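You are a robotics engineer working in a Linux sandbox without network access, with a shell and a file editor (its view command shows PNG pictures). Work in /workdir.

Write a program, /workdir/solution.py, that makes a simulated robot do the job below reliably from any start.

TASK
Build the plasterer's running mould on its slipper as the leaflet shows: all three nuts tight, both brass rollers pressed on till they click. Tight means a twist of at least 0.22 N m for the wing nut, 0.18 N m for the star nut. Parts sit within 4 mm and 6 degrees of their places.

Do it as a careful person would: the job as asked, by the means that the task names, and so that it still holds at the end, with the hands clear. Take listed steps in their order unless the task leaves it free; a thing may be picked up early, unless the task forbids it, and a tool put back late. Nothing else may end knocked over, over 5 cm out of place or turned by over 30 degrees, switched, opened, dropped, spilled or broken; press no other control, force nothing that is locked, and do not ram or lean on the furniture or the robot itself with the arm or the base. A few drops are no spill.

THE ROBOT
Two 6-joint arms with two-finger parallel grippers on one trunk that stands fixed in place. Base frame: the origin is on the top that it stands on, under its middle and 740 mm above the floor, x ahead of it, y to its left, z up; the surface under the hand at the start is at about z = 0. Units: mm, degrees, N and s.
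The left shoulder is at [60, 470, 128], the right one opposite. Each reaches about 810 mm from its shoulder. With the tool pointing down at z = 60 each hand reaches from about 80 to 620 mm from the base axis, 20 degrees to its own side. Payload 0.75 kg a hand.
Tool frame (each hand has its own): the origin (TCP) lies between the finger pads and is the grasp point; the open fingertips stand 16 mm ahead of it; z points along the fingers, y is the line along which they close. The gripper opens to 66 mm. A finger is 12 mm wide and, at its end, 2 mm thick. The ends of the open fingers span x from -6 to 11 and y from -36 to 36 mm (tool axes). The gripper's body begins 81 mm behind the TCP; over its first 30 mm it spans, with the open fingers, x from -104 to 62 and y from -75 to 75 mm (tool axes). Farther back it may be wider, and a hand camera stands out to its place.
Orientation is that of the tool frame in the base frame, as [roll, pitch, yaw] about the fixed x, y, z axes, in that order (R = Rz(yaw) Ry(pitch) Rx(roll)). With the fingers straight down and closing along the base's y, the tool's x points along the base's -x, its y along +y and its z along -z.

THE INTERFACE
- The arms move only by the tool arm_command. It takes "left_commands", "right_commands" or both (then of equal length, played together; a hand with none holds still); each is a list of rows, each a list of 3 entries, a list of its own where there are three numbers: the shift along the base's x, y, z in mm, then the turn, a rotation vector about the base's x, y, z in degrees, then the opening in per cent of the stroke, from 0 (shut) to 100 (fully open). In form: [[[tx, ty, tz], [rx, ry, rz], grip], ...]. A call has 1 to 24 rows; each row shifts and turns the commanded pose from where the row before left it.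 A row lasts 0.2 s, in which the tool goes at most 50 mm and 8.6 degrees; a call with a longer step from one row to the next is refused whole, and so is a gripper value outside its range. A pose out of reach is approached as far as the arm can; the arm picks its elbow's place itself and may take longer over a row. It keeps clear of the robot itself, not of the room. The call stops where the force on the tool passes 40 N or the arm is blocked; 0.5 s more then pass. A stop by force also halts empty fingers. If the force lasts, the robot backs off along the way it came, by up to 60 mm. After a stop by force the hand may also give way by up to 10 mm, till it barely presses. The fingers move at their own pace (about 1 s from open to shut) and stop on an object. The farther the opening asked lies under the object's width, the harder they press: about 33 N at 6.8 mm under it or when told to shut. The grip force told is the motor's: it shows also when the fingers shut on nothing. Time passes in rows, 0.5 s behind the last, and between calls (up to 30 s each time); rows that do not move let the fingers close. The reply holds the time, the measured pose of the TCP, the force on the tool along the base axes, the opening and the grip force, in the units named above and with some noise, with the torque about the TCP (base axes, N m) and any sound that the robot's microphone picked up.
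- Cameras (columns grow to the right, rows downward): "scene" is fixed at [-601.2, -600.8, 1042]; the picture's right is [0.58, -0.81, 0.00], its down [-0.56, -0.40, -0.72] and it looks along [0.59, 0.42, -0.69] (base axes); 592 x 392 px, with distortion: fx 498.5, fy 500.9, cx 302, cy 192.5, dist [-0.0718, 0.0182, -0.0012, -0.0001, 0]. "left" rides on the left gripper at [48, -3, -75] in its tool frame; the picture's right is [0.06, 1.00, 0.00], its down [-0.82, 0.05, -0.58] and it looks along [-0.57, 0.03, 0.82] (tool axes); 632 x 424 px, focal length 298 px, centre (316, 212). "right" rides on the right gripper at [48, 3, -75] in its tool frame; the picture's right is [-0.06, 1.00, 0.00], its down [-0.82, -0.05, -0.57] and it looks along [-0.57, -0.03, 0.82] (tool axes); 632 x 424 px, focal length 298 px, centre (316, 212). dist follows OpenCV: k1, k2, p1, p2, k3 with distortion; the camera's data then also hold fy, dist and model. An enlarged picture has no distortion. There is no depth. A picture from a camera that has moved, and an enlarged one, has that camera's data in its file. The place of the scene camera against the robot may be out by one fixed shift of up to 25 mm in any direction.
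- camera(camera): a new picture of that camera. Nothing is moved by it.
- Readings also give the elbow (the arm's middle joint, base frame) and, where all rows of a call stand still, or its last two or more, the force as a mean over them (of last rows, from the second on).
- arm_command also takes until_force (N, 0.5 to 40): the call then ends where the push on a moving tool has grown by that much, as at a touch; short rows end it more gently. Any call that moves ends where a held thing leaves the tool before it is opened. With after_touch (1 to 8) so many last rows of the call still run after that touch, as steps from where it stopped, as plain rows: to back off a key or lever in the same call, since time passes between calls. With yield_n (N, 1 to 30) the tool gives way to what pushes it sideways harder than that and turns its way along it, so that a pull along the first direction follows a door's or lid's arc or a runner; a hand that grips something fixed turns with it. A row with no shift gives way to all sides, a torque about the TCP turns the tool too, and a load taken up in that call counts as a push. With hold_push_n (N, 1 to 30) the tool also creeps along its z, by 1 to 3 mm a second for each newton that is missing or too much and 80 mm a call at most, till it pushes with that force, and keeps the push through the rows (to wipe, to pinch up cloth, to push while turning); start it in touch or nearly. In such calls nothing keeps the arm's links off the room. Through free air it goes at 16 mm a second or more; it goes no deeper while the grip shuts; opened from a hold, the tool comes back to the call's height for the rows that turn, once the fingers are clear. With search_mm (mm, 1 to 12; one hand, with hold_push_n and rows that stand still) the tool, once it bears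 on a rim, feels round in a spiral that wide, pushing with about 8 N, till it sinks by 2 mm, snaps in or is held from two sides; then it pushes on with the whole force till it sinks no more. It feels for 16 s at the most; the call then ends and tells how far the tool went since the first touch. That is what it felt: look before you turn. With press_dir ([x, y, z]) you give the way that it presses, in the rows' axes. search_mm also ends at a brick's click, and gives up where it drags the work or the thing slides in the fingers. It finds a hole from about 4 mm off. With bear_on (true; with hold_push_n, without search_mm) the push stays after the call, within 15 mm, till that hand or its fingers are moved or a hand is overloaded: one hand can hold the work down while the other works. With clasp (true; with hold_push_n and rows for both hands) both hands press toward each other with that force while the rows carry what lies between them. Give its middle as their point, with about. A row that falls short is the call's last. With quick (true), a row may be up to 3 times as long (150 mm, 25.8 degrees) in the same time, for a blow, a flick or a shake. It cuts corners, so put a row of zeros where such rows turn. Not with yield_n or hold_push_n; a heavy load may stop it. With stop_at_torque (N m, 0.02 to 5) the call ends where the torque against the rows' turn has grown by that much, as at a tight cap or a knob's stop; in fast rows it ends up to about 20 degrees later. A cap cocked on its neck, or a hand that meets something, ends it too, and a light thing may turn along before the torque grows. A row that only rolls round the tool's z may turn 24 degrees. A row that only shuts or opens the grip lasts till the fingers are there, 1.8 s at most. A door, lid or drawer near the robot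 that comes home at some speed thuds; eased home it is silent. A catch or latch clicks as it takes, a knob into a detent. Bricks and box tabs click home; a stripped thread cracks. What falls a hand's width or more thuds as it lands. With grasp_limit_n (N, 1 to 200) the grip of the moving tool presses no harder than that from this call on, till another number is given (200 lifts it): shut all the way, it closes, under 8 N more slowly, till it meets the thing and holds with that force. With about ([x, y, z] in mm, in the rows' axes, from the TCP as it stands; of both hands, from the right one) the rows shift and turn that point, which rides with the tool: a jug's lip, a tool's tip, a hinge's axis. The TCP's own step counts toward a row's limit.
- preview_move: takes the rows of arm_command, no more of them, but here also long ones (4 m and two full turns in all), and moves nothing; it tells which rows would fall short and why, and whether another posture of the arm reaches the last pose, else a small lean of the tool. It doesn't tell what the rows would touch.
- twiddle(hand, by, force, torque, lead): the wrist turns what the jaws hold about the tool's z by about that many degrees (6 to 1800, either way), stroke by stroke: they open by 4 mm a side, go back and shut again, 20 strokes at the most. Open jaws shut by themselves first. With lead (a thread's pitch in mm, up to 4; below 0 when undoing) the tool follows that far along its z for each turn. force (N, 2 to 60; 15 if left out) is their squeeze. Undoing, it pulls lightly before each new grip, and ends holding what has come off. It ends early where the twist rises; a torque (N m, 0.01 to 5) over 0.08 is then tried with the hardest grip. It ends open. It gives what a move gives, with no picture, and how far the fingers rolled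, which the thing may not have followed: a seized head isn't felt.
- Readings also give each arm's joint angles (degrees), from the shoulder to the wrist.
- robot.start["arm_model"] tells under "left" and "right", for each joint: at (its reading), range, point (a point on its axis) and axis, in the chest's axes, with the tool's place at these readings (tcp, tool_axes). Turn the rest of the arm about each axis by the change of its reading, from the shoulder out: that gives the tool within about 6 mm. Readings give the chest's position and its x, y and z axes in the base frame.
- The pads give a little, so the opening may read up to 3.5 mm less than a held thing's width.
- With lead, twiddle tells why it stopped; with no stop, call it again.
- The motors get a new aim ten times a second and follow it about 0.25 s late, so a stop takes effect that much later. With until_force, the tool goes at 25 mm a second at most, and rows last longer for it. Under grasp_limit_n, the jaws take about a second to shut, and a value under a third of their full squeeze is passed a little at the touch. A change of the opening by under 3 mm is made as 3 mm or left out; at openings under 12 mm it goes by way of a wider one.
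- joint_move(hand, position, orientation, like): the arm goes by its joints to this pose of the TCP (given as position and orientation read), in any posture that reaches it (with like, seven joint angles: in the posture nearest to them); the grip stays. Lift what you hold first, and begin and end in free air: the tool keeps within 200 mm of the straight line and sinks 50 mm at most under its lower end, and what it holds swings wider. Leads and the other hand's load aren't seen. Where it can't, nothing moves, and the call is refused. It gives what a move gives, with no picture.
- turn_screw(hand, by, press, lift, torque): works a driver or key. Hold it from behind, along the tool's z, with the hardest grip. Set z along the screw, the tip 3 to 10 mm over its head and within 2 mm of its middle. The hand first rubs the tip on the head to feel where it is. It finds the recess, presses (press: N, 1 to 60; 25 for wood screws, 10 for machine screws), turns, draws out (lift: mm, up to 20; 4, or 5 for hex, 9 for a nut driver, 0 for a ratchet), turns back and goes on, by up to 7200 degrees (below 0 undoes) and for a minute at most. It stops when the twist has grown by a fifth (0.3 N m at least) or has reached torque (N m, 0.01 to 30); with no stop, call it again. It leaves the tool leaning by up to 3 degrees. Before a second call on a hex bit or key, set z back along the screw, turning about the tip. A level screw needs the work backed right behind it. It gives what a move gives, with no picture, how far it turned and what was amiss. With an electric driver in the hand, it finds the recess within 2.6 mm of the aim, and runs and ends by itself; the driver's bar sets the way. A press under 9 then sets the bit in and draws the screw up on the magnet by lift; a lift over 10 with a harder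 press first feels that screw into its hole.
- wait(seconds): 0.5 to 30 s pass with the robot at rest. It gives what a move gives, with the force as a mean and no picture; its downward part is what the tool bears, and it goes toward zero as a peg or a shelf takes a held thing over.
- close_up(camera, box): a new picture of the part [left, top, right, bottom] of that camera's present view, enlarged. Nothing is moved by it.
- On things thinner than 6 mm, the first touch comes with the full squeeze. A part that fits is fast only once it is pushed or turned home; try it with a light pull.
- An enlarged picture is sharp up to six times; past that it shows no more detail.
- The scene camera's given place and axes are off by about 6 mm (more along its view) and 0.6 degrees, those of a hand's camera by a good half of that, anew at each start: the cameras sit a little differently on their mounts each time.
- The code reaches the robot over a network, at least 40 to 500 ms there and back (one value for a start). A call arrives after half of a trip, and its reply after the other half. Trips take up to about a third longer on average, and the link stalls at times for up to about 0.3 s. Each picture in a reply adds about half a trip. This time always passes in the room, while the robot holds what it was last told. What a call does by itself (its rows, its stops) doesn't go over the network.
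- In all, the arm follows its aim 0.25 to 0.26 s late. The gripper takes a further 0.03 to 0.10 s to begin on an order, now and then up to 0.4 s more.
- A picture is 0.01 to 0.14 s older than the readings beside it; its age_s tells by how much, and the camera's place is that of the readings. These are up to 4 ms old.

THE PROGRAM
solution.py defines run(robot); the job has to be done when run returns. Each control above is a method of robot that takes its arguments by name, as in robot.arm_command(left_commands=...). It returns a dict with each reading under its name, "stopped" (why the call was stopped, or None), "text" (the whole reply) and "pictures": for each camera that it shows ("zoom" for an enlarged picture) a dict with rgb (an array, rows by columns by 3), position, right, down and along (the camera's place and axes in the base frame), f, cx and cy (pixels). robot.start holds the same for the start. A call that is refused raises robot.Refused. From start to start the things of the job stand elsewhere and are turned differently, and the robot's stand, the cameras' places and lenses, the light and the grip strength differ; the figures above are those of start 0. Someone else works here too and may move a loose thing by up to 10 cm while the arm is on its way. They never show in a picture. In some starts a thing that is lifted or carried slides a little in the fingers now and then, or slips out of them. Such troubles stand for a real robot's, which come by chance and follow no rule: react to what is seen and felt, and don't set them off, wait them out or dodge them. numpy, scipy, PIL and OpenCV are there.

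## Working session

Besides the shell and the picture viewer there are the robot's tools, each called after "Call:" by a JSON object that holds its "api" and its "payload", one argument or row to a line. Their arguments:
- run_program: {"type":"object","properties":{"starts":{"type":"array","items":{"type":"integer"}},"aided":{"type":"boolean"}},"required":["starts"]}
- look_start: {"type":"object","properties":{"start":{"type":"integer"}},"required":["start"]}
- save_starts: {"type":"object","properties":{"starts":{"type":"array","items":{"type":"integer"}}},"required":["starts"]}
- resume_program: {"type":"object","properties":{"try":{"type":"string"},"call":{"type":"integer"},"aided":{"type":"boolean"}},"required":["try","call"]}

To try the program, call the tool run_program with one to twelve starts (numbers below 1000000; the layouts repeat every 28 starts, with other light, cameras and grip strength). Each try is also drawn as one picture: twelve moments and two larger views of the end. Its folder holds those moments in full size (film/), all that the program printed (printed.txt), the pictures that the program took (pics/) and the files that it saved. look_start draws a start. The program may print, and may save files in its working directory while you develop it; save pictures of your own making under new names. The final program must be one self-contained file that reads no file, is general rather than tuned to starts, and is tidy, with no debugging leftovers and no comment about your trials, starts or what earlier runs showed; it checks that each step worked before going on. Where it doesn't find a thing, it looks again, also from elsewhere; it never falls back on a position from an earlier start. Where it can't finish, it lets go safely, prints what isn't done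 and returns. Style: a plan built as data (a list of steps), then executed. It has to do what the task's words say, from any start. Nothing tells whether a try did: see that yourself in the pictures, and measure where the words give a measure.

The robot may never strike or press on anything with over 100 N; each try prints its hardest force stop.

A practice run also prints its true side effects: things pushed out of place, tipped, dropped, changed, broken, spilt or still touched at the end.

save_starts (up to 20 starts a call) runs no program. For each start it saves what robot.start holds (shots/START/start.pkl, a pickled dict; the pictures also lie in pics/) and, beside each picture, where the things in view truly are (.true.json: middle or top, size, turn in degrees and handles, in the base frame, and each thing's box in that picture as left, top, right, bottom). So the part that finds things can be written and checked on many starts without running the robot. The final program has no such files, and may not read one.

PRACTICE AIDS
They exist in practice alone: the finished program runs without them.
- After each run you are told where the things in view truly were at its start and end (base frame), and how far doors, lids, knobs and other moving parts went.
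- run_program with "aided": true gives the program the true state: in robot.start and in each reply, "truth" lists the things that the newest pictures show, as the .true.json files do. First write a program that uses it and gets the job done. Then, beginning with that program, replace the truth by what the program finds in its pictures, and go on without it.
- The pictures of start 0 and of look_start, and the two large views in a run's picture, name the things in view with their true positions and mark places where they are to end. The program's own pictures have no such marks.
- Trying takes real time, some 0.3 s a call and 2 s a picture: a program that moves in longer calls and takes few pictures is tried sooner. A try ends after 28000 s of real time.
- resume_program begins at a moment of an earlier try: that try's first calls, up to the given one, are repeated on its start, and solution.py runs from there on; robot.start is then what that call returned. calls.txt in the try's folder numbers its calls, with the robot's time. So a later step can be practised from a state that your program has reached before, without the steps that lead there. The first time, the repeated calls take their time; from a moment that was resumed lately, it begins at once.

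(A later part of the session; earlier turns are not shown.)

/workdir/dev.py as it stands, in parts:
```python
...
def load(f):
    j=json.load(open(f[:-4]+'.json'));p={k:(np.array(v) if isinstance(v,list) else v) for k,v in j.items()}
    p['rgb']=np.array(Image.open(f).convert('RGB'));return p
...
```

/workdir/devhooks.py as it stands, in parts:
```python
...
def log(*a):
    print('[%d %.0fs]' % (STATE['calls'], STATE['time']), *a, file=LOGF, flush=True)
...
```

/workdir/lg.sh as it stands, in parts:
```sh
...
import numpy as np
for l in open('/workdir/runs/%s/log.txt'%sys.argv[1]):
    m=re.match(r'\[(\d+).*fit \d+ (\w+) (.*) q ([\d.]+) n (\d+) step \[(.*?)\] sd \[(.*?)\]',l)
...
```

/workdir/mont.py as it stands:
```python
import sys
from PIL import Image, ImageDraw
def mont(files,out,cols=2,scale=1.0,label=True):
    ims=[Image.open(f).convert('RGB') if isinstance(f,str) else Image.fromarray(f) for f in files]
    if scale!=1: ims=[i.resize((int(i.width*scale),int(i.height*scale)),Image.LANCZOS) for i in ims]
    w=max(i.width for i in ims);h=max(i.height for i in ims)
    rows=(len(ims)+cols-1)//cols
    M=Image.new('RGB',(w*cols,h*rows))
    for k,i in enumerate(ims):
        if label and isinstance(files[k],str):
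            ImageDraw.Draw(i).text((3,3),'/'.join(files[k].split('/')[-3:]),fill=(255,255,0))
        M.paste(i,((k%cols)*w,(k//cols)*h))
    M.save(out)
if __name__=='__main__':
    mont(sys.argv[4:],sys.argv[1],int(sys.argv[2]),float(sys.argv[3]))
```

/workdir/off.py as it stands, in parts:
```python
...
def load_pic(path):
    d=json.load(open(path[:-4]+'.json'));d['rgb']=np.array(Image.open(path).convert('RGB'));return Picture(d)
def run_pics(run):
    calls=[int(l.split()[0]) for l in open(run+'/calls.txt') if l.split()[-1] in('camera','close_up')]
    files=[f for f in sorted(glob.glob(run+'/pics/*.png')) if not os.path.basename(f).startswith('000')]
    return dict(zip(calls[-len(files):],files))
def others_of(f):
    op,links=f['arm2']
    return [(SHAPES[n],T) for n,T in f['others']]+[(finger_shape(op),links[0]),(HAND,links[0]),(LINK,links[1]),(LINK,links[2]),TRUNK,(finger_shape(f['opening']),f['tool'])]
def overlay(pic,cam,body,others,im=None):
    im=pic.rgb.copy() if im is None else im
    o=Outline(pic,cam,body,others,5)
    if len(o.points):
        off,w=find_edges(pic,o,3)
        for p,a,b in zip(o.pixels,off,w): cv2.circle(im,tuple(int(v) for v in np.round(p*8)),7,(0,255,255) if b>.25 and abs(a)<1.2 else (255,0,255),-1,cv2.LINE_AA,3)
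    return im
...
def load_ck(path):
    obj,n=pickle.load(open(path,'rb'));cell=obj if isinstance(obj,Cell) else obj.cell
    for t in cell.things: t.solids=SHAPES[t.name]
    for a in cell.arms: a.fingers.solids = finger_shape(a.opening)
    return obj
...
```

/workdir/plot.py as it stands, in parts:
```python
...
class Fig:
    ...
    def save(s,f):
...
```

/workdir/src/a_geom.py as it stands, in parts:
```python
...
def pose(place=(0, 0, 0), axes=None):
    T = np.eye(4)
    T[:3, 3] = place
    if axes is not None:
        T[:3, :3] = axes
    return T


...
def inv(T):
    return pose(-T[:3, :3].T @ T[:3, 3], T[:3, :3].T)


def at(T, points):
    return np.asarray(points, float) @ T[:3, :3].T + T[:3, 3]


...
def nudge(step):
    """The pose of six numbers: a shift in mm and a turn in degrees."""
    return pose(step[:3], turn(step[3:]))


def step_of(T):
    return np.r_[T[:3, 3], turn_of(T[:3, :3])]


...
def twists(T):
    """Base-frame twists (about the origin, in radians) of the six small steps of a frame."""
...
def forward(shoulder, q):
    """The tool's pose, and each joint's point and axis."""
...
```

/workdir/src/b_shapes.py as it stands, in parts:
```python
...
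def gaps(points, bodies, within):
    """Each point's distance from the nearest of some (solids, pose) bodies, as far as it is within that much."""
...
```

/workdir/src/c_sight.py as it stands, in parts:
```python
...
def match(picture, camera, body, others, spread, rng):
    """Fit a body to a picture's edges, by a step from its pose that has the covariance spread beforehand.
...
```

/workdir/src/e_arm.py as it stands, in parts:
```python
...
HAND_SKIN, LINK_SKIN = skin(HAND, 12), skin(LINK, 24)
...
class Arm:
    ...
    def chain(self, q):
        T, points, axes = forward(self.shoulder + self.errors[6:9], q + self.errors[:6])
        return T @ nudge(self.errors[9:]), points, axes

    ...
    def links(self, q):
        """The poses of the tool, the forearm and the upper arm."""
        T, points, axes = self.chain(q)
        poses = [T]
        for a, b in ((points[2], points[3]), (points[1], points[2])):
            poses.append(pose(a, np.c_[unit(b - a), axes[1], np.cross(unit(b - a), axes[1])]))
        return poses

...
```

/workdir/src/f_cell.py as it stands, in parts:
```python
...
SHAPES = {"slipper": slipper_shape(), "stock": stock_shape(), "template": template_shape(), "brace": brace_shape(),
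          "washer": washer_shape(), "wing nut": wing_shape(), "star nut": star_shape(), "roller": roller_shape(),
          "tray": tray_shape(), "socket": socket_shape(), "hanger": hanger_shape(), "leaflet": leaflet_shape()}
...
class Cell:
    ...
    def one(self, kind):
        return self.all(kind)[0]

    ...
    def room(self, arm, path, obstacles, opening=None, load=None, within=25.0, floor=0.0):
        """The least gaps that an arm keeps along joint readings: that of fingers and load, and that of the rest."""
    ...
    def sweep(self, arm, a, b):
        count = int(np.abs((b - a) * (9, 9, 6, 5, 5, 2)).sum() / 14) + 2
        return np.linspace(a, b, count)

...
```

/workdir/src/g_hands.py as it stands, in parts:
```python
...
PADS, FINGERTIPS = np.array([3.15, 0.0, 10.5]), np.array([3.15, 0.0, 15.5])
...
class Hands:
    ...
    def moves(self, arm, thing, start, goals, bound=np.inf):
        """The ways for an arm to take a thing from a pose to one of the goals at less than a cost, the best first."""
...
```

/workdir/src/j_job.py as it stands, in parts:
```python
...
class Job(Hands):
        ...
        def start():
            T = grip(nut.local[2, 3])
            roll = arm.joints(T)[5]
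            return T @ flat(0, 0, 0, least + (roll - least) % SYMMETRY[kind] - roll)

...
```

```bash
cd /workdir && cat > t22.py <<'E'
# clearance of the hand to the leaflet along recorded moves
exec(open('off.py').read())
run=sys.argv[1];mv=pickle.load(open(f'runs/{run}/moves.pkl','rb'))
J=load_ck(sorted(glob.glob(f'runs/{run}/ck_*'))[0]);c=J.cell;L=c.one('leaflet');print(step_of(L.pose))
for m in mv:
    arm=getattr(c,m['side']);qs=[m['q0']]+list(m['path'])
    pts=np.vstack([c.sweep(arm,a,b) for a,b in zip(qs,qs[1:])])
    r=np.array([c.room(arm,[q],[L.shape],30,within=60,floor=-100) for q in pts[::2]])
    g=[min(gaps(at(arm.links(q)[0],HAND_SKIN),[L.shape],60).min(),gaps(at(arm.links(q)[1],LINK_SKIN),[L.shape],60).min()) for q in pts[::2]]
    if min(r[:,0].min(),min(g))<40: k=np.argmin(np.minimum(r[:,0],g));print(m['call'],m['side'],m['load'],'%.0f %.0f'%(r[:,0].min(),min(g)),k,len(r),step_of(arm.chain(pts[2*k])[0]),pts[2*k],m['stopped'],m['force'])
E
python3 t22.py 031_start63 | cut -c1-220; python3 t22.py 031_start61 | cut -c1-220; grep -n "TROUBLE" -B8 -A3 runs/031_start61/log.txt | cut -c1-200
```

```text
[444.96 -76.41   0.04   0.01  -0.04 -14.96]
264 right washer 53 -9 48 49 [ 255.41 -107.66   79.3    23.73 -131.62    9.76] [ 49.86  41.48  66.68  28.38 110.37  32.42] None [-5.8, -2.2, 4.3]
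268 right washer 51 -10 2 3 [ 253.96 -107.39   74.01   24.22 -131.42    9.7 ] [ 50.02  41.83  67.16  28.32 109.7   31.8 ] None [-1.2, 1.6, 4.3]
270 right washer 48 -14 0 1 [ 254.61 -109.05   69.13   23.84 -131.02   10.19] [ 49.85  42.39  67.34  28.18 109.6   31.7 ] None [0.1, 2.9, 2.5]
271 right washer 47 -15 0 1 [ 253.88 -109.71   67.28   24.15 -130.83   10.01] [ 49.84  42.39  67.77  28.2  109.29  31.23] None [-1.5, -1.3, 0.4]
272 right washer 45 -17 1 2 [ 254.92 -109.07   63.58   23.99 -131.16    9.8 ] [ 49.77  42.66  67.86  28.11 108.63  31.13] None [0.9, 2.0, 12.2]
273 right washer 45 -16 0 1 [ 253.73 -109.05   62.84   24.1  -131.3     9.51] [ 49.85  42.39  68.43  28.17 108.09  30.94] None [-4.6, -3.9, 8.3]
274 right washer 45 -16 0 2 [ 254.13 -108.95   62.44   24.19 -131.37    9.43] [ 49.82  42.43  68.4   28.12 108.    30.84] None [2.0, 1.5, -2.0]
276 right washer 45 -16 0 1 [ 256.83 -111.22   68.9    23.48 -131.25   10.04] [ 49.47  42.17  67.72  28.   109.35  31.57] None [-2.8, -2.8, 2.9]
277 right washer 45 -17 0 1 [ 256.58 -109.24   66.4    23.66 -131.29    9.38] [ 49.51  42.42  67.69  28.31 108.82  31.29] None [-0.2, 0.1, 0.7]
278 right washer 45 -17 0 1 [ 256.09 -109.15   65.71   23.69 -131.19    9.51] [ 49.57  42.52  67.69  28.3  108.84  31.3 ] None [0.4, 1.0, -0.8]
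279 right washer 45 -17 0 1 [ 255.88 -109.45   65.81   23.67 -131.09    9.53] [ 49.56  42.5   67.76  28.33 108.88  31.29] None [-1.3, -0.6, 0.6]
280 right washer 45 -17 0 1 [ 255.58 -109.66   65.42   23.59 -131.02    9.62] [ 49.56  42.53  67.84  28.35 108.88  31.33] None [1.1, 1.8, -0.6]
281 right washer 45 -17 0 1 [ 255.53 -110.63   66.09   23.73 -130.8     9.94] [ 49.56  42.54  67.78  28.22 109.24  31.26] None [0.0, 0.6, -0.7]
282 right washer 45 -17 0 1 [ 255.42 -110.24   65.96   23.71 -130.9     9.8 ] [ 49.58  42.5   67.84  28.26 109.08  31.27] None [0.7, -0.4, 0.4]
283 right washer 45 -17 0 1 [ 255.41 -109.94   65.95   23.71 -130.9     9.8 ] [ 49.6   42.55  67.75  28.28 109.11  31.31] None [-1.5, -1.9, -0.6]
284 right washer 44 -18 1 2 [ 255.12 -109.52   63.4    23.89 -130.86    9.84] [ 49.68  42.82  67.77  28.22 108.86  31.11] None [3.6, 2.3, 9.7]
285 right washer 45 -17 0 1 [ 254.01 -109.73   62.85   23.92 -130.94    9.66] [ 49.73  42.58  68.28  28.28 108.45  30.99] None [-4.7, -4.5, 5.0]
286 right washer 42 -20 1 2 [ 254.69 -108.99   58.03   24.04 -130.96    9.65] [ 49.74  43.17  68.13  28.16 108.03  30.72] None [-4.7, -5.0, 6.4]
287 right washer 41 -20 1 2 [ 254.51 -108.42   56.24   23.88 -131.04    9.9 ] [ 49.84  43.41  68.02  28.08 107.91  30.91] None [-2.8, -2.3, 9.6]
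288 right washer 40 -21 1 2 [ 254.23 -108.48   54.01   24.23 -130.95    9.96] [ 49.91  43.63  68.08  27.95 107.74  30.57] None [-2.6, -2.3, 11.9]
289 right washer 40 -21 1 2 [ 254.02 -108.45   52.7    24.32 -130.97    9.89] [ 49.93  43.68  68.22  27.93 107.5   30.42] None [-4.6, -4.3, 10.1]
290 right washer 39 -22 1 2 [ 253.27 -108.37   50.23   24.52 -130.81    9.87] [ 49.99  43.9   68.39  27.95 107.25  30.15] None [-4.2, -2.2, 13.7]
292 right None 42 -18 0 3 [ 250.65 -107.11   51.04   25.   -130.92   10.02] [ 50.41  43.68  68.54  27.89 107.14  30.17] None [0.0, 0.9, -2.3]
297 right None 55 -5 0 73 [ 251.31 -107.08   76.86   25.19 -131.38    9.42] [ 50.32  41.25  67.57  28.35 109.65  31.31] None [0.5, 1.2, 1.2]
338 right None 60 38 16 54 [ 329.85 -112.1   235.63    1.54 -162.1   -11.71] [ 43.77  22.2   59.52  23.15 102.69  48.51] None [2.4, 0.3, 2.3]
393 right wing nut 60 30 44 45 [ 254.77 -105.74   82.94   -0.62 -162.34    1.21] [53.85 21.69 89.65 18.66 78.13 52.54] None [-2.7, -3.1, -0.5]
397 right wing nut 60 29 0 3 [ 255.55 -106.     83.63   -0.57 -162.16    0.86] [53.63 21.64 89.63 18.91 78.18 52.23] None [2.4, 4.4, -0.9]
399 right wing nut 60 35 0 1 [ 242.13 -112.04   74.96   -0.65 -161.99    2.35] [54.82 20.65 93.06 18.74 76.44 53.02] None [1.0, 0.6, 2.1]
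400 right wing nut 60 33 0 1 [ 242.04 -112.45   70.49   -0.91 -162.24    2.08] [54.83 20.72 93.82 18.73 75.31 52.99] None [-2.9, -2.4, -0.5]
401 right wing nut 60 33 0 1 [ 243.29 -111.02   70.45   -0.96 -162.35    1.81] [54.79 20.91 93.51 18.76 75.22 52.98] None [0.7, 1.0, -0.7]
402 right wing nut 60 31 1 2 [ 242.64 -111.44   67.14   -0.88 -162.12    2.08] [54.8  21.24 93.72 18.85 74.99 52.81] None [0.2, 0.1, 4.6]
403 right wing nut 60 30 0 1 [ 242.4  -111.07   63.99   -0.8  -162.11    2.2 ] [54.87 21.57 93.85 18.84 74.61 52.72] None [0.5, -1.9, 13.6]
405 right None 60 27 0 8 [ 242.36 -111.79   59.59   -0.76 -162.08    1.91] [54.76 21.75 94.5  19.02 73.69 52.31] None [0.3, 1.4, -3.8]
[ 481.12 -155.46   -0.04    0.03   -0.03   -3.55]
195 right washer 60 26 47 49 [ 280.41 -109.06   83.35  -12.61 -147.96   -3.64] [46.14 27.43 84.74 25.44 88.19 55.06] None [-2.8, -2.8, -0.7]
199 right washer 60 27 0 5 [ 278.75 -109.56   82.76  -12.74 -147.85   -3.59] [46.22 27.25 85.2  25.54 87.99 55.12] None [1.0, 0.3, 1.4]
201 right washer 60 31 1 2 [ 254.86 -109.01   69.39  -12.04 -141.96   -4.19] [46.67 28.13 88.99 30.35 87.55 52.83] None [0.4, -0.6, 0.8]
202 right washer 60 33 0 1 [ 254.11 -108.54   69.96  -12.03 -142.28   -3.9 ] [46.92 28.   88.93 30.07 87.52 53.18] None [-1.3, 0.9, 0.7]
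203 right washer 60 32 0 1 [ 253.81 -108.94   68.74  -12.   -142.05   -3.62] [46.9  28.23 88.9  30.09 87.68 53.12] None [3.4, 4.1, -1.9]
204 right washer 60 32 0 1 [ 253.81 -108.44   69.24  -12.06 -141.88   -3.91] [46.84 28.22 88.89 30.34 87.68 53.06] None [2.5, 2.6, -1.8]
205 right washer 60 32 0 1 [ 253.91 -108.44   69.34  -12.06 -141.88   -3.91] [46.83 28.22 88.86 30.33 87.7  53.06] None [2.9, 3.4, -1.9]
206 right washer 60 29 1 2 [ 254.8  -109.06   65.92  -12.18 -141.9    -4.09] [46.67 28.45 89.18 30.37 87.16 52.68] None [0.9, -0.3, 6.5]
207 right washer 60 30 0 1 [ 254.85 -108.76   66.65  -11.64 -142.1    -4.48] [46.69 28.3  89.23 30.38 87.03 52.26] None [1.2, -1.2, 6.6]
208 right washer 60 30 0 1 [ 254.86 -108.66   66.45  -11.75 -142.     -4.54] [46.66 28.34 89.25 30.48 87.01 52.27] None [0.1, 0.0, -2.8]
210 right washer 60 29 1 2 [ 255.17 -109.29   69.    -12.27 -140.7    -3.95] [46.31 28.79 88.48 31.01 88.52 52.76] None [-3.8, -3.7, -0.4]
211 right washer 60 29 0 1 [ 255.96 -109.96   69.61  -12.37 -140.86   -4.17] [46.18 28.58 88.64 30.96 88.38 52.69] None [-3.2, -3.1, 0.1]
212 right washer 60 28 0 1 [ 255.76 -109.67   69.    -12.64 -140.71   -4.08] [46.19 28.7  88.62 31.06 88.37 52.87] None [-3.7, -2.6, -0.1]
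213 right washer 60 28 0 1 [ 256.04 -109.16   68.89  -12.36 -140.54   -4.04] [46.18 28.95 88.3  31.12 88.65 52.72] None [3.1, 2.2, -1.6]
214 right washer 60 28 0 1 [ 256.25 -109.16   69.49  -12.5  -140.62   -4.06] [46.18 28.85 88.3  31.09 88.63 52.85] None [3.6, 3.9, -1.2]
215 right washer 60 29 0 1 [ 256.04 -109.06   70.    -12.44 -140.74   -4.12] [46.23 28.73 88.35 31.04 88.57 52.86] None [1.2, 0.1, 2.4]
216 right washer 60 29 0 1 [ 255.94 -108.96   69.9   -12.44 -140.74   -4.12] [46.25 28.74 88.35 31.05 88.55 52.87] None [0.2, 1.2, -0.1]
217 right washer 60 27 1 2 [ 255.16 -109.46   65.65  -12.23 -140.68   -4.  ] [46.29 29.06 88.74 31.05 88.08 52.41] None [0.8, -0.1, 5.2]
218 right washer 60 27 0 1 [ 254.86 -108.29   64.69  -12.03 -140.65   -4.54] [46.31 29.13 88.87 31.34 87.71 52.04] None [1.2, 0.4, 7.5]
219 right washer 60 26 0 2 [ 255.37 -108.19   63.89  -12.15 -140.64   -4.58] [46.26 29.24 88.84 31.36 87.61 52.03] None [-0.2, 1.1, -2.8]
221 right washer 60 -2 11 12 [ 258.42 -110.19   66.45   -7.5  -124.83   -9.29] [41.77 36.28 84.58 41.43 98.33 44.14] None [-6.2, -3.8, 6.5]
222 right washer 60 -3 1 2 [ 258.67 -110.29   66.24   -7.27 -124.04   -9.57] [41.58 36.69 84.38 41.91 98.84 43.75] None [-5.5, -1.7, 5.6]
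223 right washer 60 -0 0 1 [ 254.4  -106.55   68.53   -5.97 -124.29   -9.5 ] [42.41 36.52 84.08 41.93 98.95 43.61] None [-1.8, 3.5, 7.7]
224 right washer 60 -1 0 1 [ 254.41 -106.86   68.23   -5.87 -124.3    -9.59] [42.37 36.5  84.18 41.93 98.88 43.43] None [-2.2, 1.4, 4.1]
225 right washer 60 -11 0 2 [ 265.49 -113.68   64.17   -8.35 -123.79  -10.12] [40.51 37.1  84.19 41.98 98.88 43.6 ] None [3.1, 3.1, -1.1]
226 right washer 60 -7 0 1 [ 261.87 -113.48   64.97   -8.58 -123.73   -9.57] [40.88 36.74 84.71 41.97 98.77 44.08] None [-2.1, -2.4, -1.7]
227 right washer 60 -3 0 1 [ 258.5  -110.87   65.68   -7.59 -124.     -9.39] [41.54 36.67 84.55 41.88 98.76 43.93] None [-1.2, -3.0, -0.7]
228 right washer 60 -5 1 2 [ 258.65 -110.52   62.52   -7.46 -124.01   -9.54] [41.54 37.02 84.59 41.89 98.43 43.52] None [0.7, -1.7, 0.3]
229 right washer 60 -8 0 1 [ 260.03 -110.2    58.85   -7.66 -123.93   -9.81] [41.38 37.52 84.52 42.01 98.08 43.21] None [0.4, 0.2, 2.6]
230 right washer 60 -12 1 2 [ 259.12 -110.46   50.01   -7.36 -123.98   -9.56] [41.51 38.43 84.75 41.75 97.33 42.36] None [0.7, -1.8, 7.7]
231 right washer 60 -14 1 2 [ 259.02 -109.96   46.06   -7.08 -124.01   -9.67] [41.57 38.9  84.73 41.73 96.98 41.84] None [0.9, -1.4, 11.9]
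232 right washer 60 -13 0 1 [ 258.92 -109.85   46.78   -6.68 -124.01   -9.94] [41.57 38.82 84.74 41.79 97.02 41.5 ] None [0.8, -0.8, 10.1]
234 right None 60 -14 0 3 [ 258.82 -108.65   46.78   -7.44 -123.66   -9.87] [41.58 38.99 84.61 42.16 97.06 42.12] None [0.1, 0.4, -2.0]
242 right None 60 -3 0 65 [ 259.97 -108.15   69.13   -7.24 -123.84   -9.92] [41.57 36.8  83.67 42.28 99.28 44.06] None [0.9, 2.4, 0.1]
744-[679 938s]   fit 679 left template q 0.87 n 165 step [ 0.96 -0.23 -0.29  0.1  -0.02 -0.18] sd [1.46 1.17 1.29 0.28 0.42 0.39]
745-[680 938s]   fit 680 left template q 0.97 n 227 step [-0.06 -0.01 -0.02  0.03  0.05  0.01] sd [0.76 0.38 0.99 0.16 0.3  0.14]
746-[683 940s]   fit 683 left template q 0.96 n 228 step [ 0.05 -0.14 -0.15  0.05  0.01 -0.02] sd [0.69 0.39 0.87 0.13 0.25 0.12]
747-[685 942s]    off [-0.19  0.17 -0.36  0.07 -0.25 -0.09] False
748-[688 944s]   fit 688 left template q 0.87 n 101 step [ 0.91  0.53 -0.21  0.2  -0.38  0.02] sd [7.27 4.18 2.65 1.54 3.   1.98]
749-[689 944s]   fit 689 left template q 0.89 n 191 step [-0.16 -0.77 -0.   -0.34  0.1   0.06] sd [0.56 0.72 0.9  0.32 0.23 0.16]
750-[689 944s] in hand template True 2.0 [ 0.27 -0.06  0.08 -0.15  0.53  0.05]
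751-[690 953s] arm_command {} stopped: stopped in row 3 (left hand): the arm was blocked (upper arm on something outside); the commanded pose is now the measured one the left upper arm leant on someth
752:[690 953s] TROUBLE the left arm was held up on its way
753-[691 954s] arm_command {} stopped: None the left upper arm leant on something, up to 9 N | hardest press of base, trunk or arm so far: 62 N
754-[692 955s] arm_command {} stopped: None hardest press of base, trunk or arm so far: 62 N
755-[693 964s] arm_command {} stopped: None hardest press of base, trunk or arm so far: 62 N
```

```bash
cd /workdir && grep -h "leant\|blocked\|passed 40\|force on" runs/031_start*/log.txt | cut -c1-330; python3 - <<'E'
import pickle,numpy as np
np.set_printoptions(precision=1,suppress=True,linewidth=200)
mv=pickle.load(open('runs/031_start61/moves.pkl','rb'))
for m in mv:
    if 688<=m['call']<=694: print(m['call'],m['side'],m['q0'],'\n',m['path'][-4:],'\n end',m['q'])
E
cat > ev.sh <<'E'
#!/bin/bash
# ev.sh run from to: compact log between call numbers
python3 - "$@" <<'P'
import sys,re
a,b=int(sys.argv[2]),int(sys.argv[3])
for l in open('/workdir/runs/%s/log.txt'%sys.argv[1]):
    m=re.match(r'\[(\d+)',l)
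    if m and a<=int(m[1])<=b and 'CHECKP' not in l and 'stopped: None' not in l:
        l=re.sub(r' +',' ',l.rstrip()).replace('[ ','[').replace(' ]',']')
        l=re.sub(r'-?\d+\.\d+',lambda m:m[0] if l[max(m.start()-2,0):m.start()]=='q ' else ('%.1f'%float(m[0])).replace('-0.0','0').replace('.0',''),l)
        l=re.sub(r' fit \d+','',l);l=re.sub(r'^\[(\d+) \d+s\]',r'\1',l)
        print(l[:170])
P
E
chmod +x ev.sh
```

```text
[298 470s] arm_command {} stopped: stopped in row 3 (right hand): the force on the tool passed its limit at 43 N (the readings are from after the stop); the commanded pose is now the measured one 
[690 953s] arm_command {} stopped: stopped in row 3 (left hand): the arm was blocked (upper arm on something outside); the commanded pose is now the measured one the left upper arm leant on something, up to 73 N | hardest press of base, trunk or arm so far: 62 N
[691 954s] arm_command {} stopped: None the left upper arm leant on something, up to 9 N | hardest press of base, trunk or arm so far: 62 N
690 left [-51.8 -28.4 126.4 -14.3  89.8 -51.9] 
 [[-51.8 -61.3 126.4 -14.3  89.8 -51.9]
 [-73.8  17.8  50.4 -17.1 101.7 -73. ]
 [-73.8  31.2  50.4 -17.1 101.7 -73. ]] 
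 end [-51.8 -37.  126.1 -14.1  90.1 -52.1]
691 left [-51.8 -37.  126.1 -14.1  90.1 -52.1] 
 [[-51.8 -37.  126.1 -14.1  90.1 -52.1]] 
 end [-51.8 -37.1 126.1 -14.2  90.1 -52. ]
692 left [-51.8 -37.1 126.1 -14.2  90.1 -52. ] 
 [[-51.8 -37.  124.5 -14.2  91.7 -52.3]
 [-51.8 -36.9 122.7 -14.2  93.3 -52.7]
 [-51.8 -36.8 121.  -14.2  94.9 -53. ]
 [-51.8 -36.6 119.2 -14.3  96.4 -53.3]] 
 end [-51.7 -36.8 118.9 -14.5  96.4 -53.2]
693 left [-51.7 -36.8 118.9 -14.5  96.4 -53.2] 
 [[-51.7 -34.9 108.  -14.9 105.1 -55. ]
 [-73.8  17.7  50.5 -17.1 101.6 -73. ]
 [-73.8  31.2  50.5 -17.1 101.6 -73. ]] 
 end [-73.9  31.   49.9 -17.  101.4 -72.9]
```

```bash
cd /workdir && python3 - <<'E'
exec(open('off.py').read())
for run in sorted(glob.glob('runs/031_start*')):
    mv=pickle.load(open(run+'/moves.pkl','rb'));out=[]
    for side,sg in(('left',1),('right',-1)):
        sh=np.array([60,470*sg,128.]);E=[];H=[]
        for m in mv:
            if m['side']==side and not m['stopped']:
                qs=[m['q0']]+list(m['path'])
                for a,b in zip(qs,qs[1:]):
                    for q in np.linspace(a,b,4):
                        T,p,_=forward(sh,q);E.append(np.r_[p[2]*(1,sg,1),q[:2]]);H.append(at(T,HAND_SKIN[::5])*(1,sg,1))
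        E=np.array(E);H=np.vstack(H)
        out.append('%s elbow maxy %s minx %s hand y %.0f x %.0f..%.0f z %.0f'%(side,np.round(E[E[:,1].argmax()]),np.round(E[E[:,0].argmin()]),H[:,1].max(),H[:,0].min(),H[:,0].max(),H[:,2].max()))
    print(run[-2:],'\n   '.join(out))
E
python3 mont.py m.png 4 0.8 shots/{0,1,2,3,4,5,6,7,8,9,10,11}/pics/000_scene.png
```

```text
56 left elbow maxy [  2. 540. 420. -50. -29.] minx [-24. 490. 422. -13. -28.] hand y 545 x 9..502 z 573
   right elbow maxy [ 38. 546. 423.  74. -26.] minx [-57. 523. 406.  24. -36.] hand y 481 x -11..474 z 569
57 left elbow maxy [  8. 544. 420. -55. -29.] minx [  8. 544. 420. -55. -29.] hand y 485 x 26..482 z 571
   right elbow maxy [ 37. 543. 424.  73. -26.] minx [ 10. 516. 426.  43. -24.] hand y 480 x -16..483 z 555
58 left elbow maxy [ -0. 551. 417. -53. -31.] minx [ -0. 551. 417. -53. -31.] hand y 544 x -12..502 z 575
   right elbow maxy [-20. 553. 412.  46. -33.] minx [-21. 551. 412.  45. -33.] hand y 486 x -19..471 z 543
59 left elbow maxy [  3. 542. 420. -52. -29.] minx [  3. 542. 420. -52. -29.] hand y 545 x -14..501 z 580
   right elbow maxy [ 39. 539. 425.  73. -25.] minx [ 10. 516. 426.  43. -24.] hand y 546 x -19..501 z 541
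60 left elbow maxy [  4. 547. 419. -54. -29.] minx [-24. 500. 421. -19. -28.] hand y 544 x 24..501 z 574
   right elbow maxy [-14. 544. 416.  45. -31.] minx [-14. 544. 416.  45. -31.] hand y 546 x 3..501 z 570
61 left elbow maxy [-22. 574. 404. -52. -37.] minx [-22. 574. 404. -52. -37.] hand y 545 x 0..502 z 563
   right elbow maxy [ 16. 564. 416.  65. -31.] minx [ 10. 526. 425.  48. -26.] hand y 511 x -10..477 z 542
62 left elbow maxy [ 13. 515. 427. -44. -24.] minx [ 13. 515. 427. -44. -24.] hand y 546 x 121..502 z 539
   right elbow maxy [ 12. 554. 418.  60. -30.] minx [  3. 495. 428.  24. -23.] hand y 481 x 4..464 z 540
63 left elbow maxy [  7. 546. 420. -55. -29.] minx [  7. 546. 420. -55. -29.] hand y 546 x -3..502 z 571
   right elbow maxy [  0. 590. 403.  64. -37.] minx [ -2. 590. 403.  63. -37.] hand y 501 x -7..481 z 544
```

View /workdir/m.png

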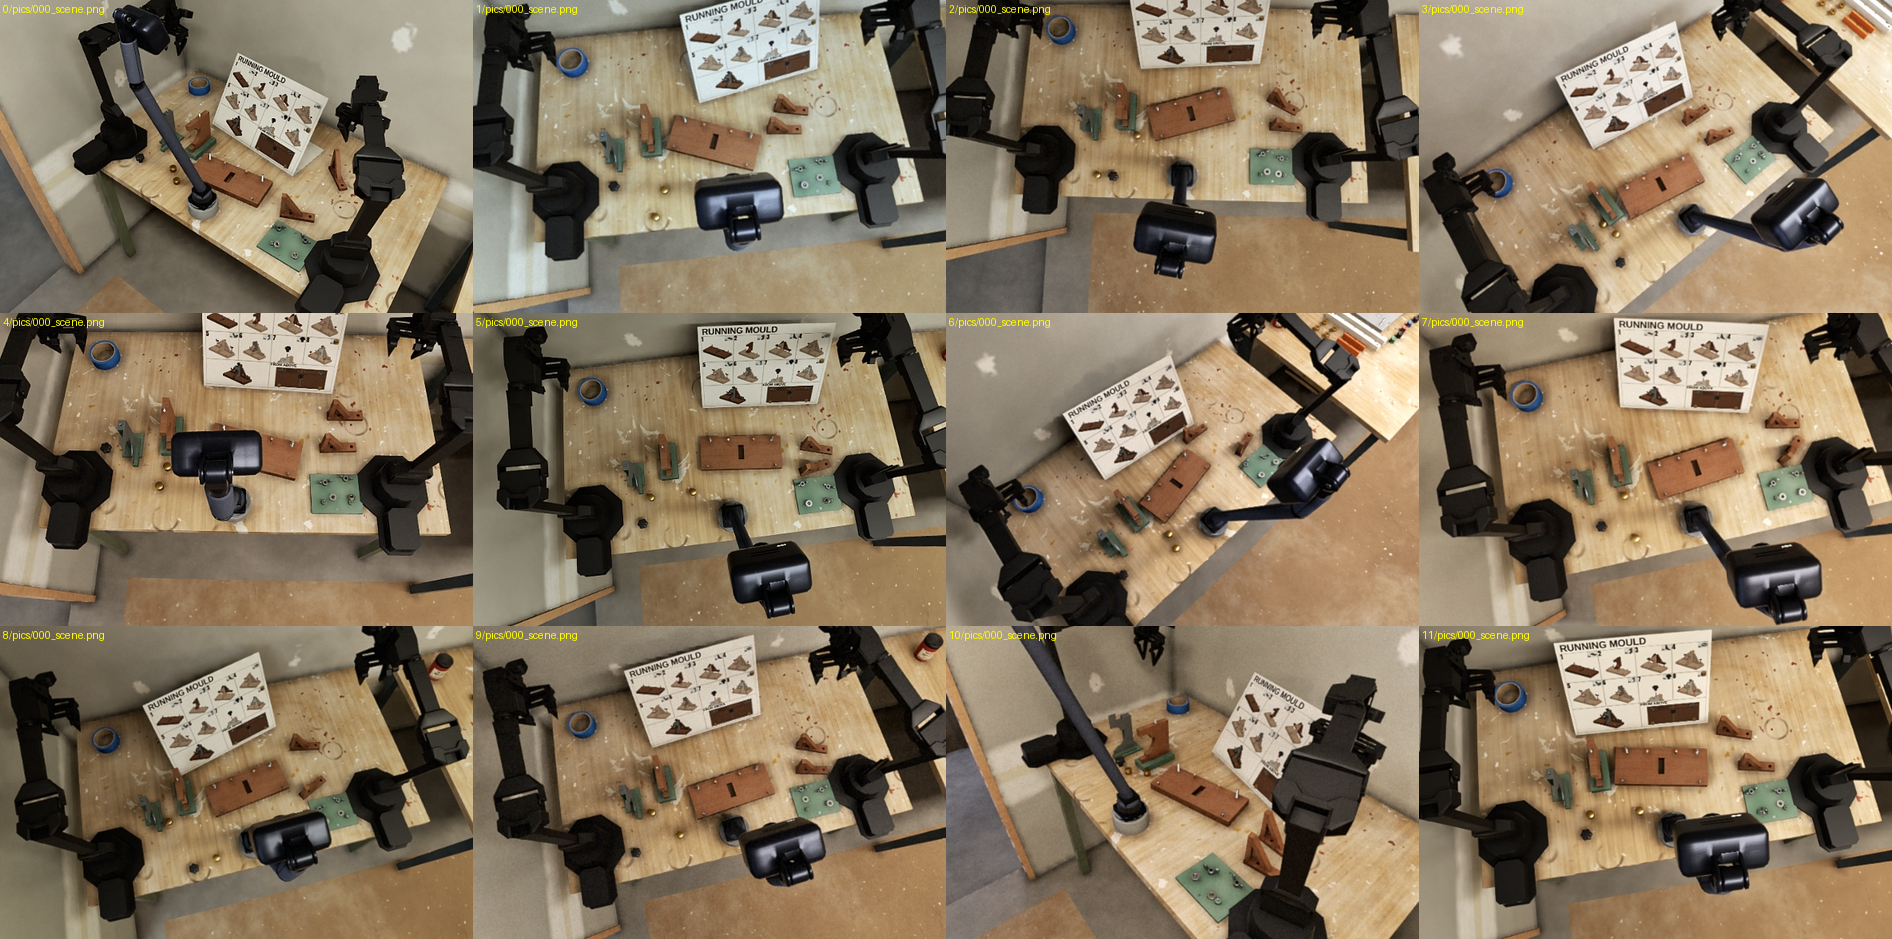

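```bash
cd /workdir && grep -n "TROUBLE\|passed its" runs/031_start59/log.txt | cut -c1-150; ./ev.sh 031_start59 84 150; echo; ./ev.sh 031_start59 280 305
```

```text
222:[100 188s] TROUBLE the brace doesn't go on
376:[298 470s] arm_command {} stopped: stopped in row 3 (right hand): the force on the tool passed its limit at 43 N (the readings are from after the 
872:[984 1527s] TROUBLE there is too little room at the roller
87 aligned [-0.1 -2.2 6.7 -0.5 0.1 0.2]
88 lower [-0.2 -2.4 6.6 -0.7 0.1 0.1]
90 right brace q 0.62 n 73 step [-0.1 -0.3 0.5 -0.3 0.1 0.1] sd [0.8 0.7 0.9 1.1 1.4 1.5]
90 right brace q 0.67 n 62 step [-0.8 -6 1.5 -7.2 1 -0.2] sd [2.1 2.1 2.2 6.1 6.2 6.2]
90 right slipper q 0.98 n 148 step [0 -0.2 -0.1 0 0 0] sd [0.2 0.3 0.4 0.1 0.1 0.1]
98 aligned [0.2 -1.9 6.7 -0.5 0.2 0.3]
99 lower [0.2 -1.9 6.6 -0.6 0.2 0.3]
100 TROUBLE the brace doesn't go on
106 right brace q 0.45 n 165 step [0.2 -0.4 1.2 -0.1 -0.2 -0.8] sd [0.8 0.7 0.8 1.1 1.4 1.5]
106 right brace q 0.42 n 169 step [0.2 -2.2 1.3 -2.3 -0.3 -1] sd [2.1 2.1 2.2 6.1 6.2 6.2]
107 right brace q 0.45 n 164 step [0.2 -0.4 1.1 -0.1 -0.2 -0.9] sd [0.8 0.7 0.8 1.1 1.4 1.5]
107 right brace q 0.42 n 169 step [0.2 -2.1 1.3 -2.2 -0.4 -1.1] sd [2.1 2.1 2.2 6.1 6.2 6.2]
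109 right brace q 0.46 n 170 step [0.3 0.7 2.2 -0.2 -0.6 0.4] sd [0.8 0.7 0.8 1.1 1.4 1.5]
109 right brace q 0.43 n 172 step [0.3 -2.5 3.9 -1.8 0.1 1.9] sd [2.1 2.1 2.2 6.1 6.2 6.2]
117 aligned [-4.4 -2.2 2.6 -0.4 0.3 0.1]
118 lower [-4.3 -3.5 -2.7 -0.9 0.1 0.4]
120 shift right brace [196.4 70.5 22] cost 3.2 [0. 28.6 63.4 119.8 -119.8 14.7] 29.8
124 right brace q 0.60 n 133 step [1.6 1.9 1.1 0.2 0 -0.2] sd [1.3 1.3 1.4 0.2 0.2 0.3]
124 right brace q 0.95 n 170 step [-3.2 -9.2 0.9 -0.1 -0.2 0.3] sd [1.9 2.9 1.1 0.2 0.2 2]
125 right brace q 0.95 n 176 step [0.1 0. 0.5 0 0 0] sd [0.2 0.3 0.9 0.2 0.1 0.2]
129 right brace q 0.95 n 170 step [0.2 -0. 0.8 0 0 -0.] sd [0.4 0.5 0.8 0.2 0.1 0.2]
131 off [0.7 -0.7 0.5 0 -0.1 0.1] False
134 right brace q 0.96 n 156 step [0.3 0.5 0.4 0 -0.3 0] sd [1.7 3.1 1.8 3. 1.5 2]
134 in hand brace True 15 [-0.3 0 -0.1 -0.3 0.1 -0.1]
137 right slipper q 0.95 n 147 step [4.5 -3.4 0.2 -0.8 -0.4 -0.7] sd [1.1 1.1 1 0.2 0.2 0.3]
137 right slipper q 1.00 n 144 step [3.8 -6.8 -0.9 -0.1 0 -1.2] sd [3.2 3.2 1.1 0.4 0.4 4]
137 right brace q 0.84 n 58 step [-0.2 0.2 0.8 0 0 -0.1] sd [0.2 0.4 0.8 0.3 0.2 0.3]
138 right slipper q 1.00 n 144 step [0.1 -0.1 -0.2 0 0 0] sd [0.2 0.3 0.4 0.1 0.2 0.1]
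138 right brace q 0.87 n 58 step [-0.1 0.1 0.4 -0.1 0 0] sd [0.2 0.2 0.7 0.2 0.2 0.2]
140 right brace q 0.89 n 58 step [-0.1 0 0.3 0 0 0] sd [0.2 0.2 0.6 0.2 0.2 0.2]
140 right slipper q 1.00 n 147 step [0.2 0 -0.2 0 0 0.] sd [0.3 0.4 0.4 0.1 0.2 0.1]
141 aligned [-0.6 0.1 3.3 -0.2 0.1 0]
142 lower [-0.7 -0.8 -0.1 -0.2 0.1 -0.]
145 right slipper q 0.99 n 206 step [-0.3 0.2 0 0 0 0] sd [0.6 0.6 0.6 0.1 0.2 0.1]
145 right brace q 0.88 n 73 step [-0.8 -1.1 0.1 0 0 0.1] sd [1 1 0.8 0.1 0.2 2.]
146 right brace q 0.86 n 99 step [-0.2 0.1 0 -0.1 0 0] sd [0.2 0.2 0.8 0.1 0.2 0.2]
146 STEP 3 fit stock left real 579
146 move stock cost 2.4 [18.4 0. 116 -0. -173. -0.] 32

280 lower [0 -0.7 0.1 0.1 0.1 -0.1]
283 right slipper q 0.97 n 86 step [0 0.5 0 0 0 0] sd [0.7 0.7 0.5 0.1 0.1 0.3]
283 right washer q 0.96 n 44 step [-2.7 1.3 2.3 -0.2 -0.2 0.] sd [1.2 1 2.1 0.5 0.5 1.5]
284 right washer q 0.96 n 84 step [-1.5 1 1.9 -0.2 0. 0.] sd [1.1 1 1.6 0.4 0.4 1.3]
284 seated washer [-0.7 -0.3 -0.3 -0.4 -0.2 0.]
284 STEP 7 fit washer left real 904
287 drag [34.8 -340.5 10.5] [34.8 -316.5 10.5] [39.8 -307.8 10.5] 13.8 4.9
291 right tray q 0.98 n 165 step [0.3 -0.1 -0.7 -0.2 -0.2 -0.1] sd [1 1. 0.9 0.2 0.2 0.2]
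291 right washer q 0.95 n 60 step [0.6 0.8 1 1.7 2.1 0.8] sd [0.7 0.9 2.5 2.1 2.4 1.5]
292 right washer q 0.94 n 125 step [0.6 0.6 2. -1.1 -0.9 -0.6] sd [0.5 0.9 2.2 1.2 1.3 1.1]
295 right washer q 0.85 n 69 step [0.5 0.6 1.2 0.3 -0.2 0.2] sd [0.8 0.9 1.9 0.8 0.9 0.9]
298 arm_command {} stopped: stopped in row 3 (right hand): the force on the tool passed its limit at 43 N (the readings are from after the stop); the commanded pose is no
302 right tray q 1.00 n 232 step [0.3 0.2 0 0 -0.1 0] sd [0.7 0.6 0.6 0.2 0.2 0.2]
302 right washer q 1.00 n 57 step [-0.6 0.9 -0.1 0 0 0] sd [2.6 2.4 1.6 0.2 0.2 2]
303 right washer q 1.00 n 112 step [-0.7 -0.4 -0.8 -0. 0 0] sd [1.4 0.8 1.6 0.2 0.2 1.7]
305 shift right washer [255. -12.9 146.5] cost 4.6 [1.4 0.2 17.9 173.4 15.2 -36.9] 35.7
```

```bash
cd /workdir && ./ev.sh 031_start59 44 86 | grep -v spot; ls runs/031_start59/ov | sed -n '1,60p' | tr '\n' ' '
```

```text
47 left slipper q 1.00 n 231 step [2.5 -2 -0.2 0. 0 0] sd [3.9 3.3 0.8 0.2 0.2 2]
47 slipper [205.5 -5.5 -0. 0. -0. -0.6]
47 STEP 2 hand_over brace left real 309
47 shift right brace [196.3 70.6 22.] cost 3.2 [0. 29.7 62.7 115.8 -115.8 21.5] 29.8
52 right brace q 0.81 n 147 step [1.2 0. 0.8 -0.2 -0.2 -0.1] sd [1.3 1.5 1.5 0.2 0.3 0.3]
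52 right brace q 0.85 n 181 step [0.3 -0.6 -0. 0.1 0.1 -0.2] sd [0.5 0.6 1 0.2 0.2 0.3]
53 right brace q 0.91 n 180 step [0.1 -0.1 -0.1 0 0 0] sd [0.2 0.2 0.9 0.1 0.1 0.1]
56 right brace q 0.81 n 171 step [0.2 -0.6 -0.4 0.1 0 0] sd [0.4 0.4 0.8 0.1 0.1 0.1]
58 off [0.2 0.7 0.8 -0.2 0.2 0.1] False
61 right brace q 0.84 n 162 step [-0.7 2 1 1.2 0.6 -0.3] sd [1.7 3.1 1.8 3. 1.6 1.9]
61 in hand brace True 15 [0 0.1 0.7 0.7 0.9 0]
65 right slipper q 0.98 n 107 step [-0.5 -1.4 -1 -0.3 0.1 -0.1] sd [2.3 1.4 1.2 0.3 0.3 0.3]
65 right brace q 0.71 n 60 step [-0.1 -0.4 0.2 -0.3 0 0.1] sd [0.2 0.5 0.8 0.3 0.2 0.3]
65 right brace q 0.80 n 51 step [-1.2 -0.6 6.9 -10.1 2 0.7] sd [2 2.1 2.1 6 6. 6]
66 right slipper q 0.99 n 107 step [0 -0.1 0 -0.1 0 0] sd [0.2 0.3 0.5 0.2 0.2 0.1]
66 right brace q 0.67 n 60 step [-0.1 -0.1 -0.1 -0.1 0 0] sd [0.2 0.2 0.7 0.2 0.2 0.3]
66 right brace q 0.84 n 50 step [-1. -0.3 6.6 -10 1.8 0.3] sd [2 2 2.1 6. 6. 6]
68 right brace q 0.60 n 70 step [0.1 0.4 2.3 1.7 -0.8 0.1] sd [0.6 0.3 0.9 1 1 1.3]
68 right brace q 0.63 n 69 step [0.5 -2.1 3.3 0. -1.5 -0.2] sd [2.1 2 2.2 6.1 6.1 6.1]
68 right slipper q 0.99 n 149 step [0 -0.3 -0.5 0 0.1 0] sd [0.5 0.5 0.6 0.2 0.2 0.1]
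76 aligned [-0.5 -1.5 5.8 -0.4 0.1 0]
77 lower [-0.5 -2 5.8 -0.6 0.2 0.1]
79 right brace q 0.64 n 71 step [0 -0.1 1.2 -0.3 0.1 -0.4] sd [0.8 0.6 0.9 1.1 1.4 1.5]
79 right brace q 0.66 n 60 step [-1.2 -6 2.1 -7.7 1.8 -0.2] sd [2.1 2.1 2.2 6.1 6.2 6.2]
79 right slipper q 0.98 n 147 step [0 -0.2 -0.2 0 0 0] sd [0.3 0.4 0.5 0.1 0.2 0.1]
0000_left.jpg 0000_right.jpg 0007_right.jpg 0008_right.jpg 0009_right.jpg 0012_right.jpg 0013_right.jpg 0015_right.jpg 0018_right.jpg 0022_left.jpg 0025_left.jpg 0028_left.jpg 0032_left.jpg 0034_left.jpg 0040_left.jpg 0043_left.jpg 0047_left.jpg 0052_right.jpg 0053_right.jpg 0056_right.jpg 0061_right.jpg 0065_right.jpg 0066_right.jpg 0068_right.jpg 0079_right.jpg 0090_right.jpg 0106_right.jpg 0107_right.jpg 0109_right.jpg 0124_right.jpg 0125_right.jpg 0129_right.jpg 0134_right.jpg 0137_right.jpg 0138_right.jpg 0140_right.jpg 0145_right.jpg 0146_right.jpg 0151_left.jpg 0154_left.jpg 0159_left.jpg 0162_left.jpg 0163_left.jpg 0165_left.jpg 0181_left.jpg 0186_right.jpg 0189_right.jpg 0194_right.jpg 0197_right.jpg 0198_right.jpg 0200_right.jpg 0210_right.jpg 0213_right.jpg 0214_right.jpg 0219_left.jpg 0222_left.jpg 0227_left.jpg 0230_left.jpg 0231_left.jpg 0233_left.jpg 
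```

```bash
cd /workdir && python3 mont.py m.png 3 0.9 runs/031_start59/ov/{0061,0065,0068,0079,0106,0109}_right.jpg
```

```text
(no output)
```

View /workdir/m.png

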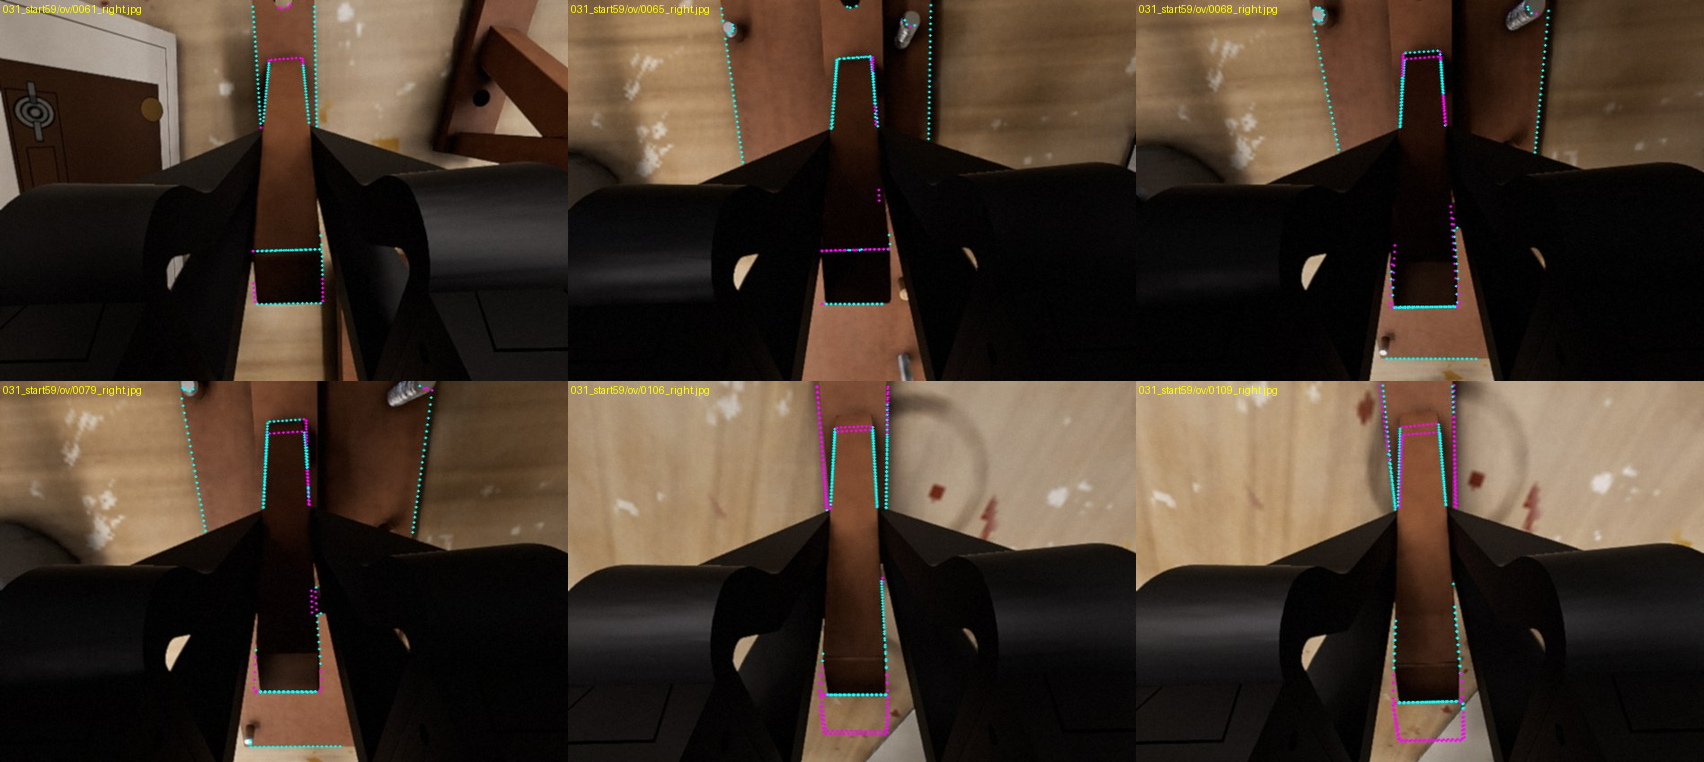

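```bash
cd /workdir && cat > t23.py <<'E'
# refit a held thing with slack about the pads: t23.py run kind pic...
exec(open('off.py').read())
run='runs/'+sys.argv[1];kind=sys.argv[2];F=pickle.load(open(run+'/fits.pkl','rb'));P=run_pics(run);ims=[];ref=None
for n in map(int,sys.argv[3:]):
    f=[f for f in F if f['pic']==n and f['kind']==kind][0];pic=load_pic(P[n])
    if ref is None: ref=inv(f['tool'])@f['T']
    T=f['tool']@ref;frame=f['tool']@pose(PADS)
    root=np.linalg.solve(twists(T),twists(frame)@np.diag((5,.7,5,1.5,10,1.5)))
    for k in range(2):
        m=match(pic,f['cam'],(SHAPES[kind],T),others_of(f),root@root.T+np.eye(6)*.04,rng)
        U=T@nudge(m.step);print(n,'q %.2f n %d'%(m.quality,m.count),'in tool frame at pads',step_of(inv(frame)@U@inv(T)@frame))
    ims.append(overlay(pic,f['cam'],(SHAPES[kind],U),others_of(f)))
Image.fromarray(np.vstack([np.hstack((ims+[0*ims[0]]*3)[k:k+3]) for k in range(0,len(ims),3)])).save('m.png')
E
python3 t23.py 031_start59 brace 61 65 66 68 79 106; python3 t23.py 031_start63 brace 194 197 198 2>&1 | tail -5
```

```text
61 q 0.84 n 160 in tool frame at pads [ 0.02 -0.01 -0.04 -0.02 -0.04 -0.01]
61 q 0.84 n 160 in tool frame at pads [ 0.03 -0.01 -0.05 -0.01 -0.04 -0.01]
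65 q 0.84 n 51 in tool frame at pads [-5.99 -0.19 -5.69 -1.04  9.03 -0.87]
65 q 0.85 n 51 in tool frame at pads [-5.96 -0.19 -5.72 -1.04  9.   -0.88]
66 q 0.85 n 51 in tool frame at pads [-6.04 -0.19 -5.65 -0.87  9.09 -0.68]
66 q 0.85 n 51 in tool frame at pads [-6.05 -0.21 -5.64 -0.95  9.11 -0.72]
68 q 0.62 n 69 in tool frame at pads [-4.55  0.17 -6.97  0.04 10.38  0.02]
68 q 0.62 n 69 in tool frame at pads [-4.57  0.17 -6.95  0.05 10.4   0.02]
79 q 0.09 n 69 in tool frame at pads [ -2.69  -0.46   4.59   0.47 -32.3   -0.16]
79 q 0.08 n 61 in tool frame at pads [ -6.56  -1.14   8.56   1.48 -29.95   0.08]
106 q 0.10 n 171 in tool frame at pads [ -9.68   0.11  15.6   -0.5  -31.42   0.69]
106 q 0.09 n 174 in tool frame at pads [ -8.55   0.    13.42  -0.67 -30.89   0.73]
Traceback (most recent call last):
  File "/workdir/t23.py", line 5, in <module>
    f=[f for f in F if f['pic']==n and f['kind']==kind][0];pic=load_pic(P[n])
      ~~~~~~~~~~~~~~~~~~~~~~~~~~~~~~~~~~~~~~~~~~~~~~~~~^^^
IndexError: list index out of range
```

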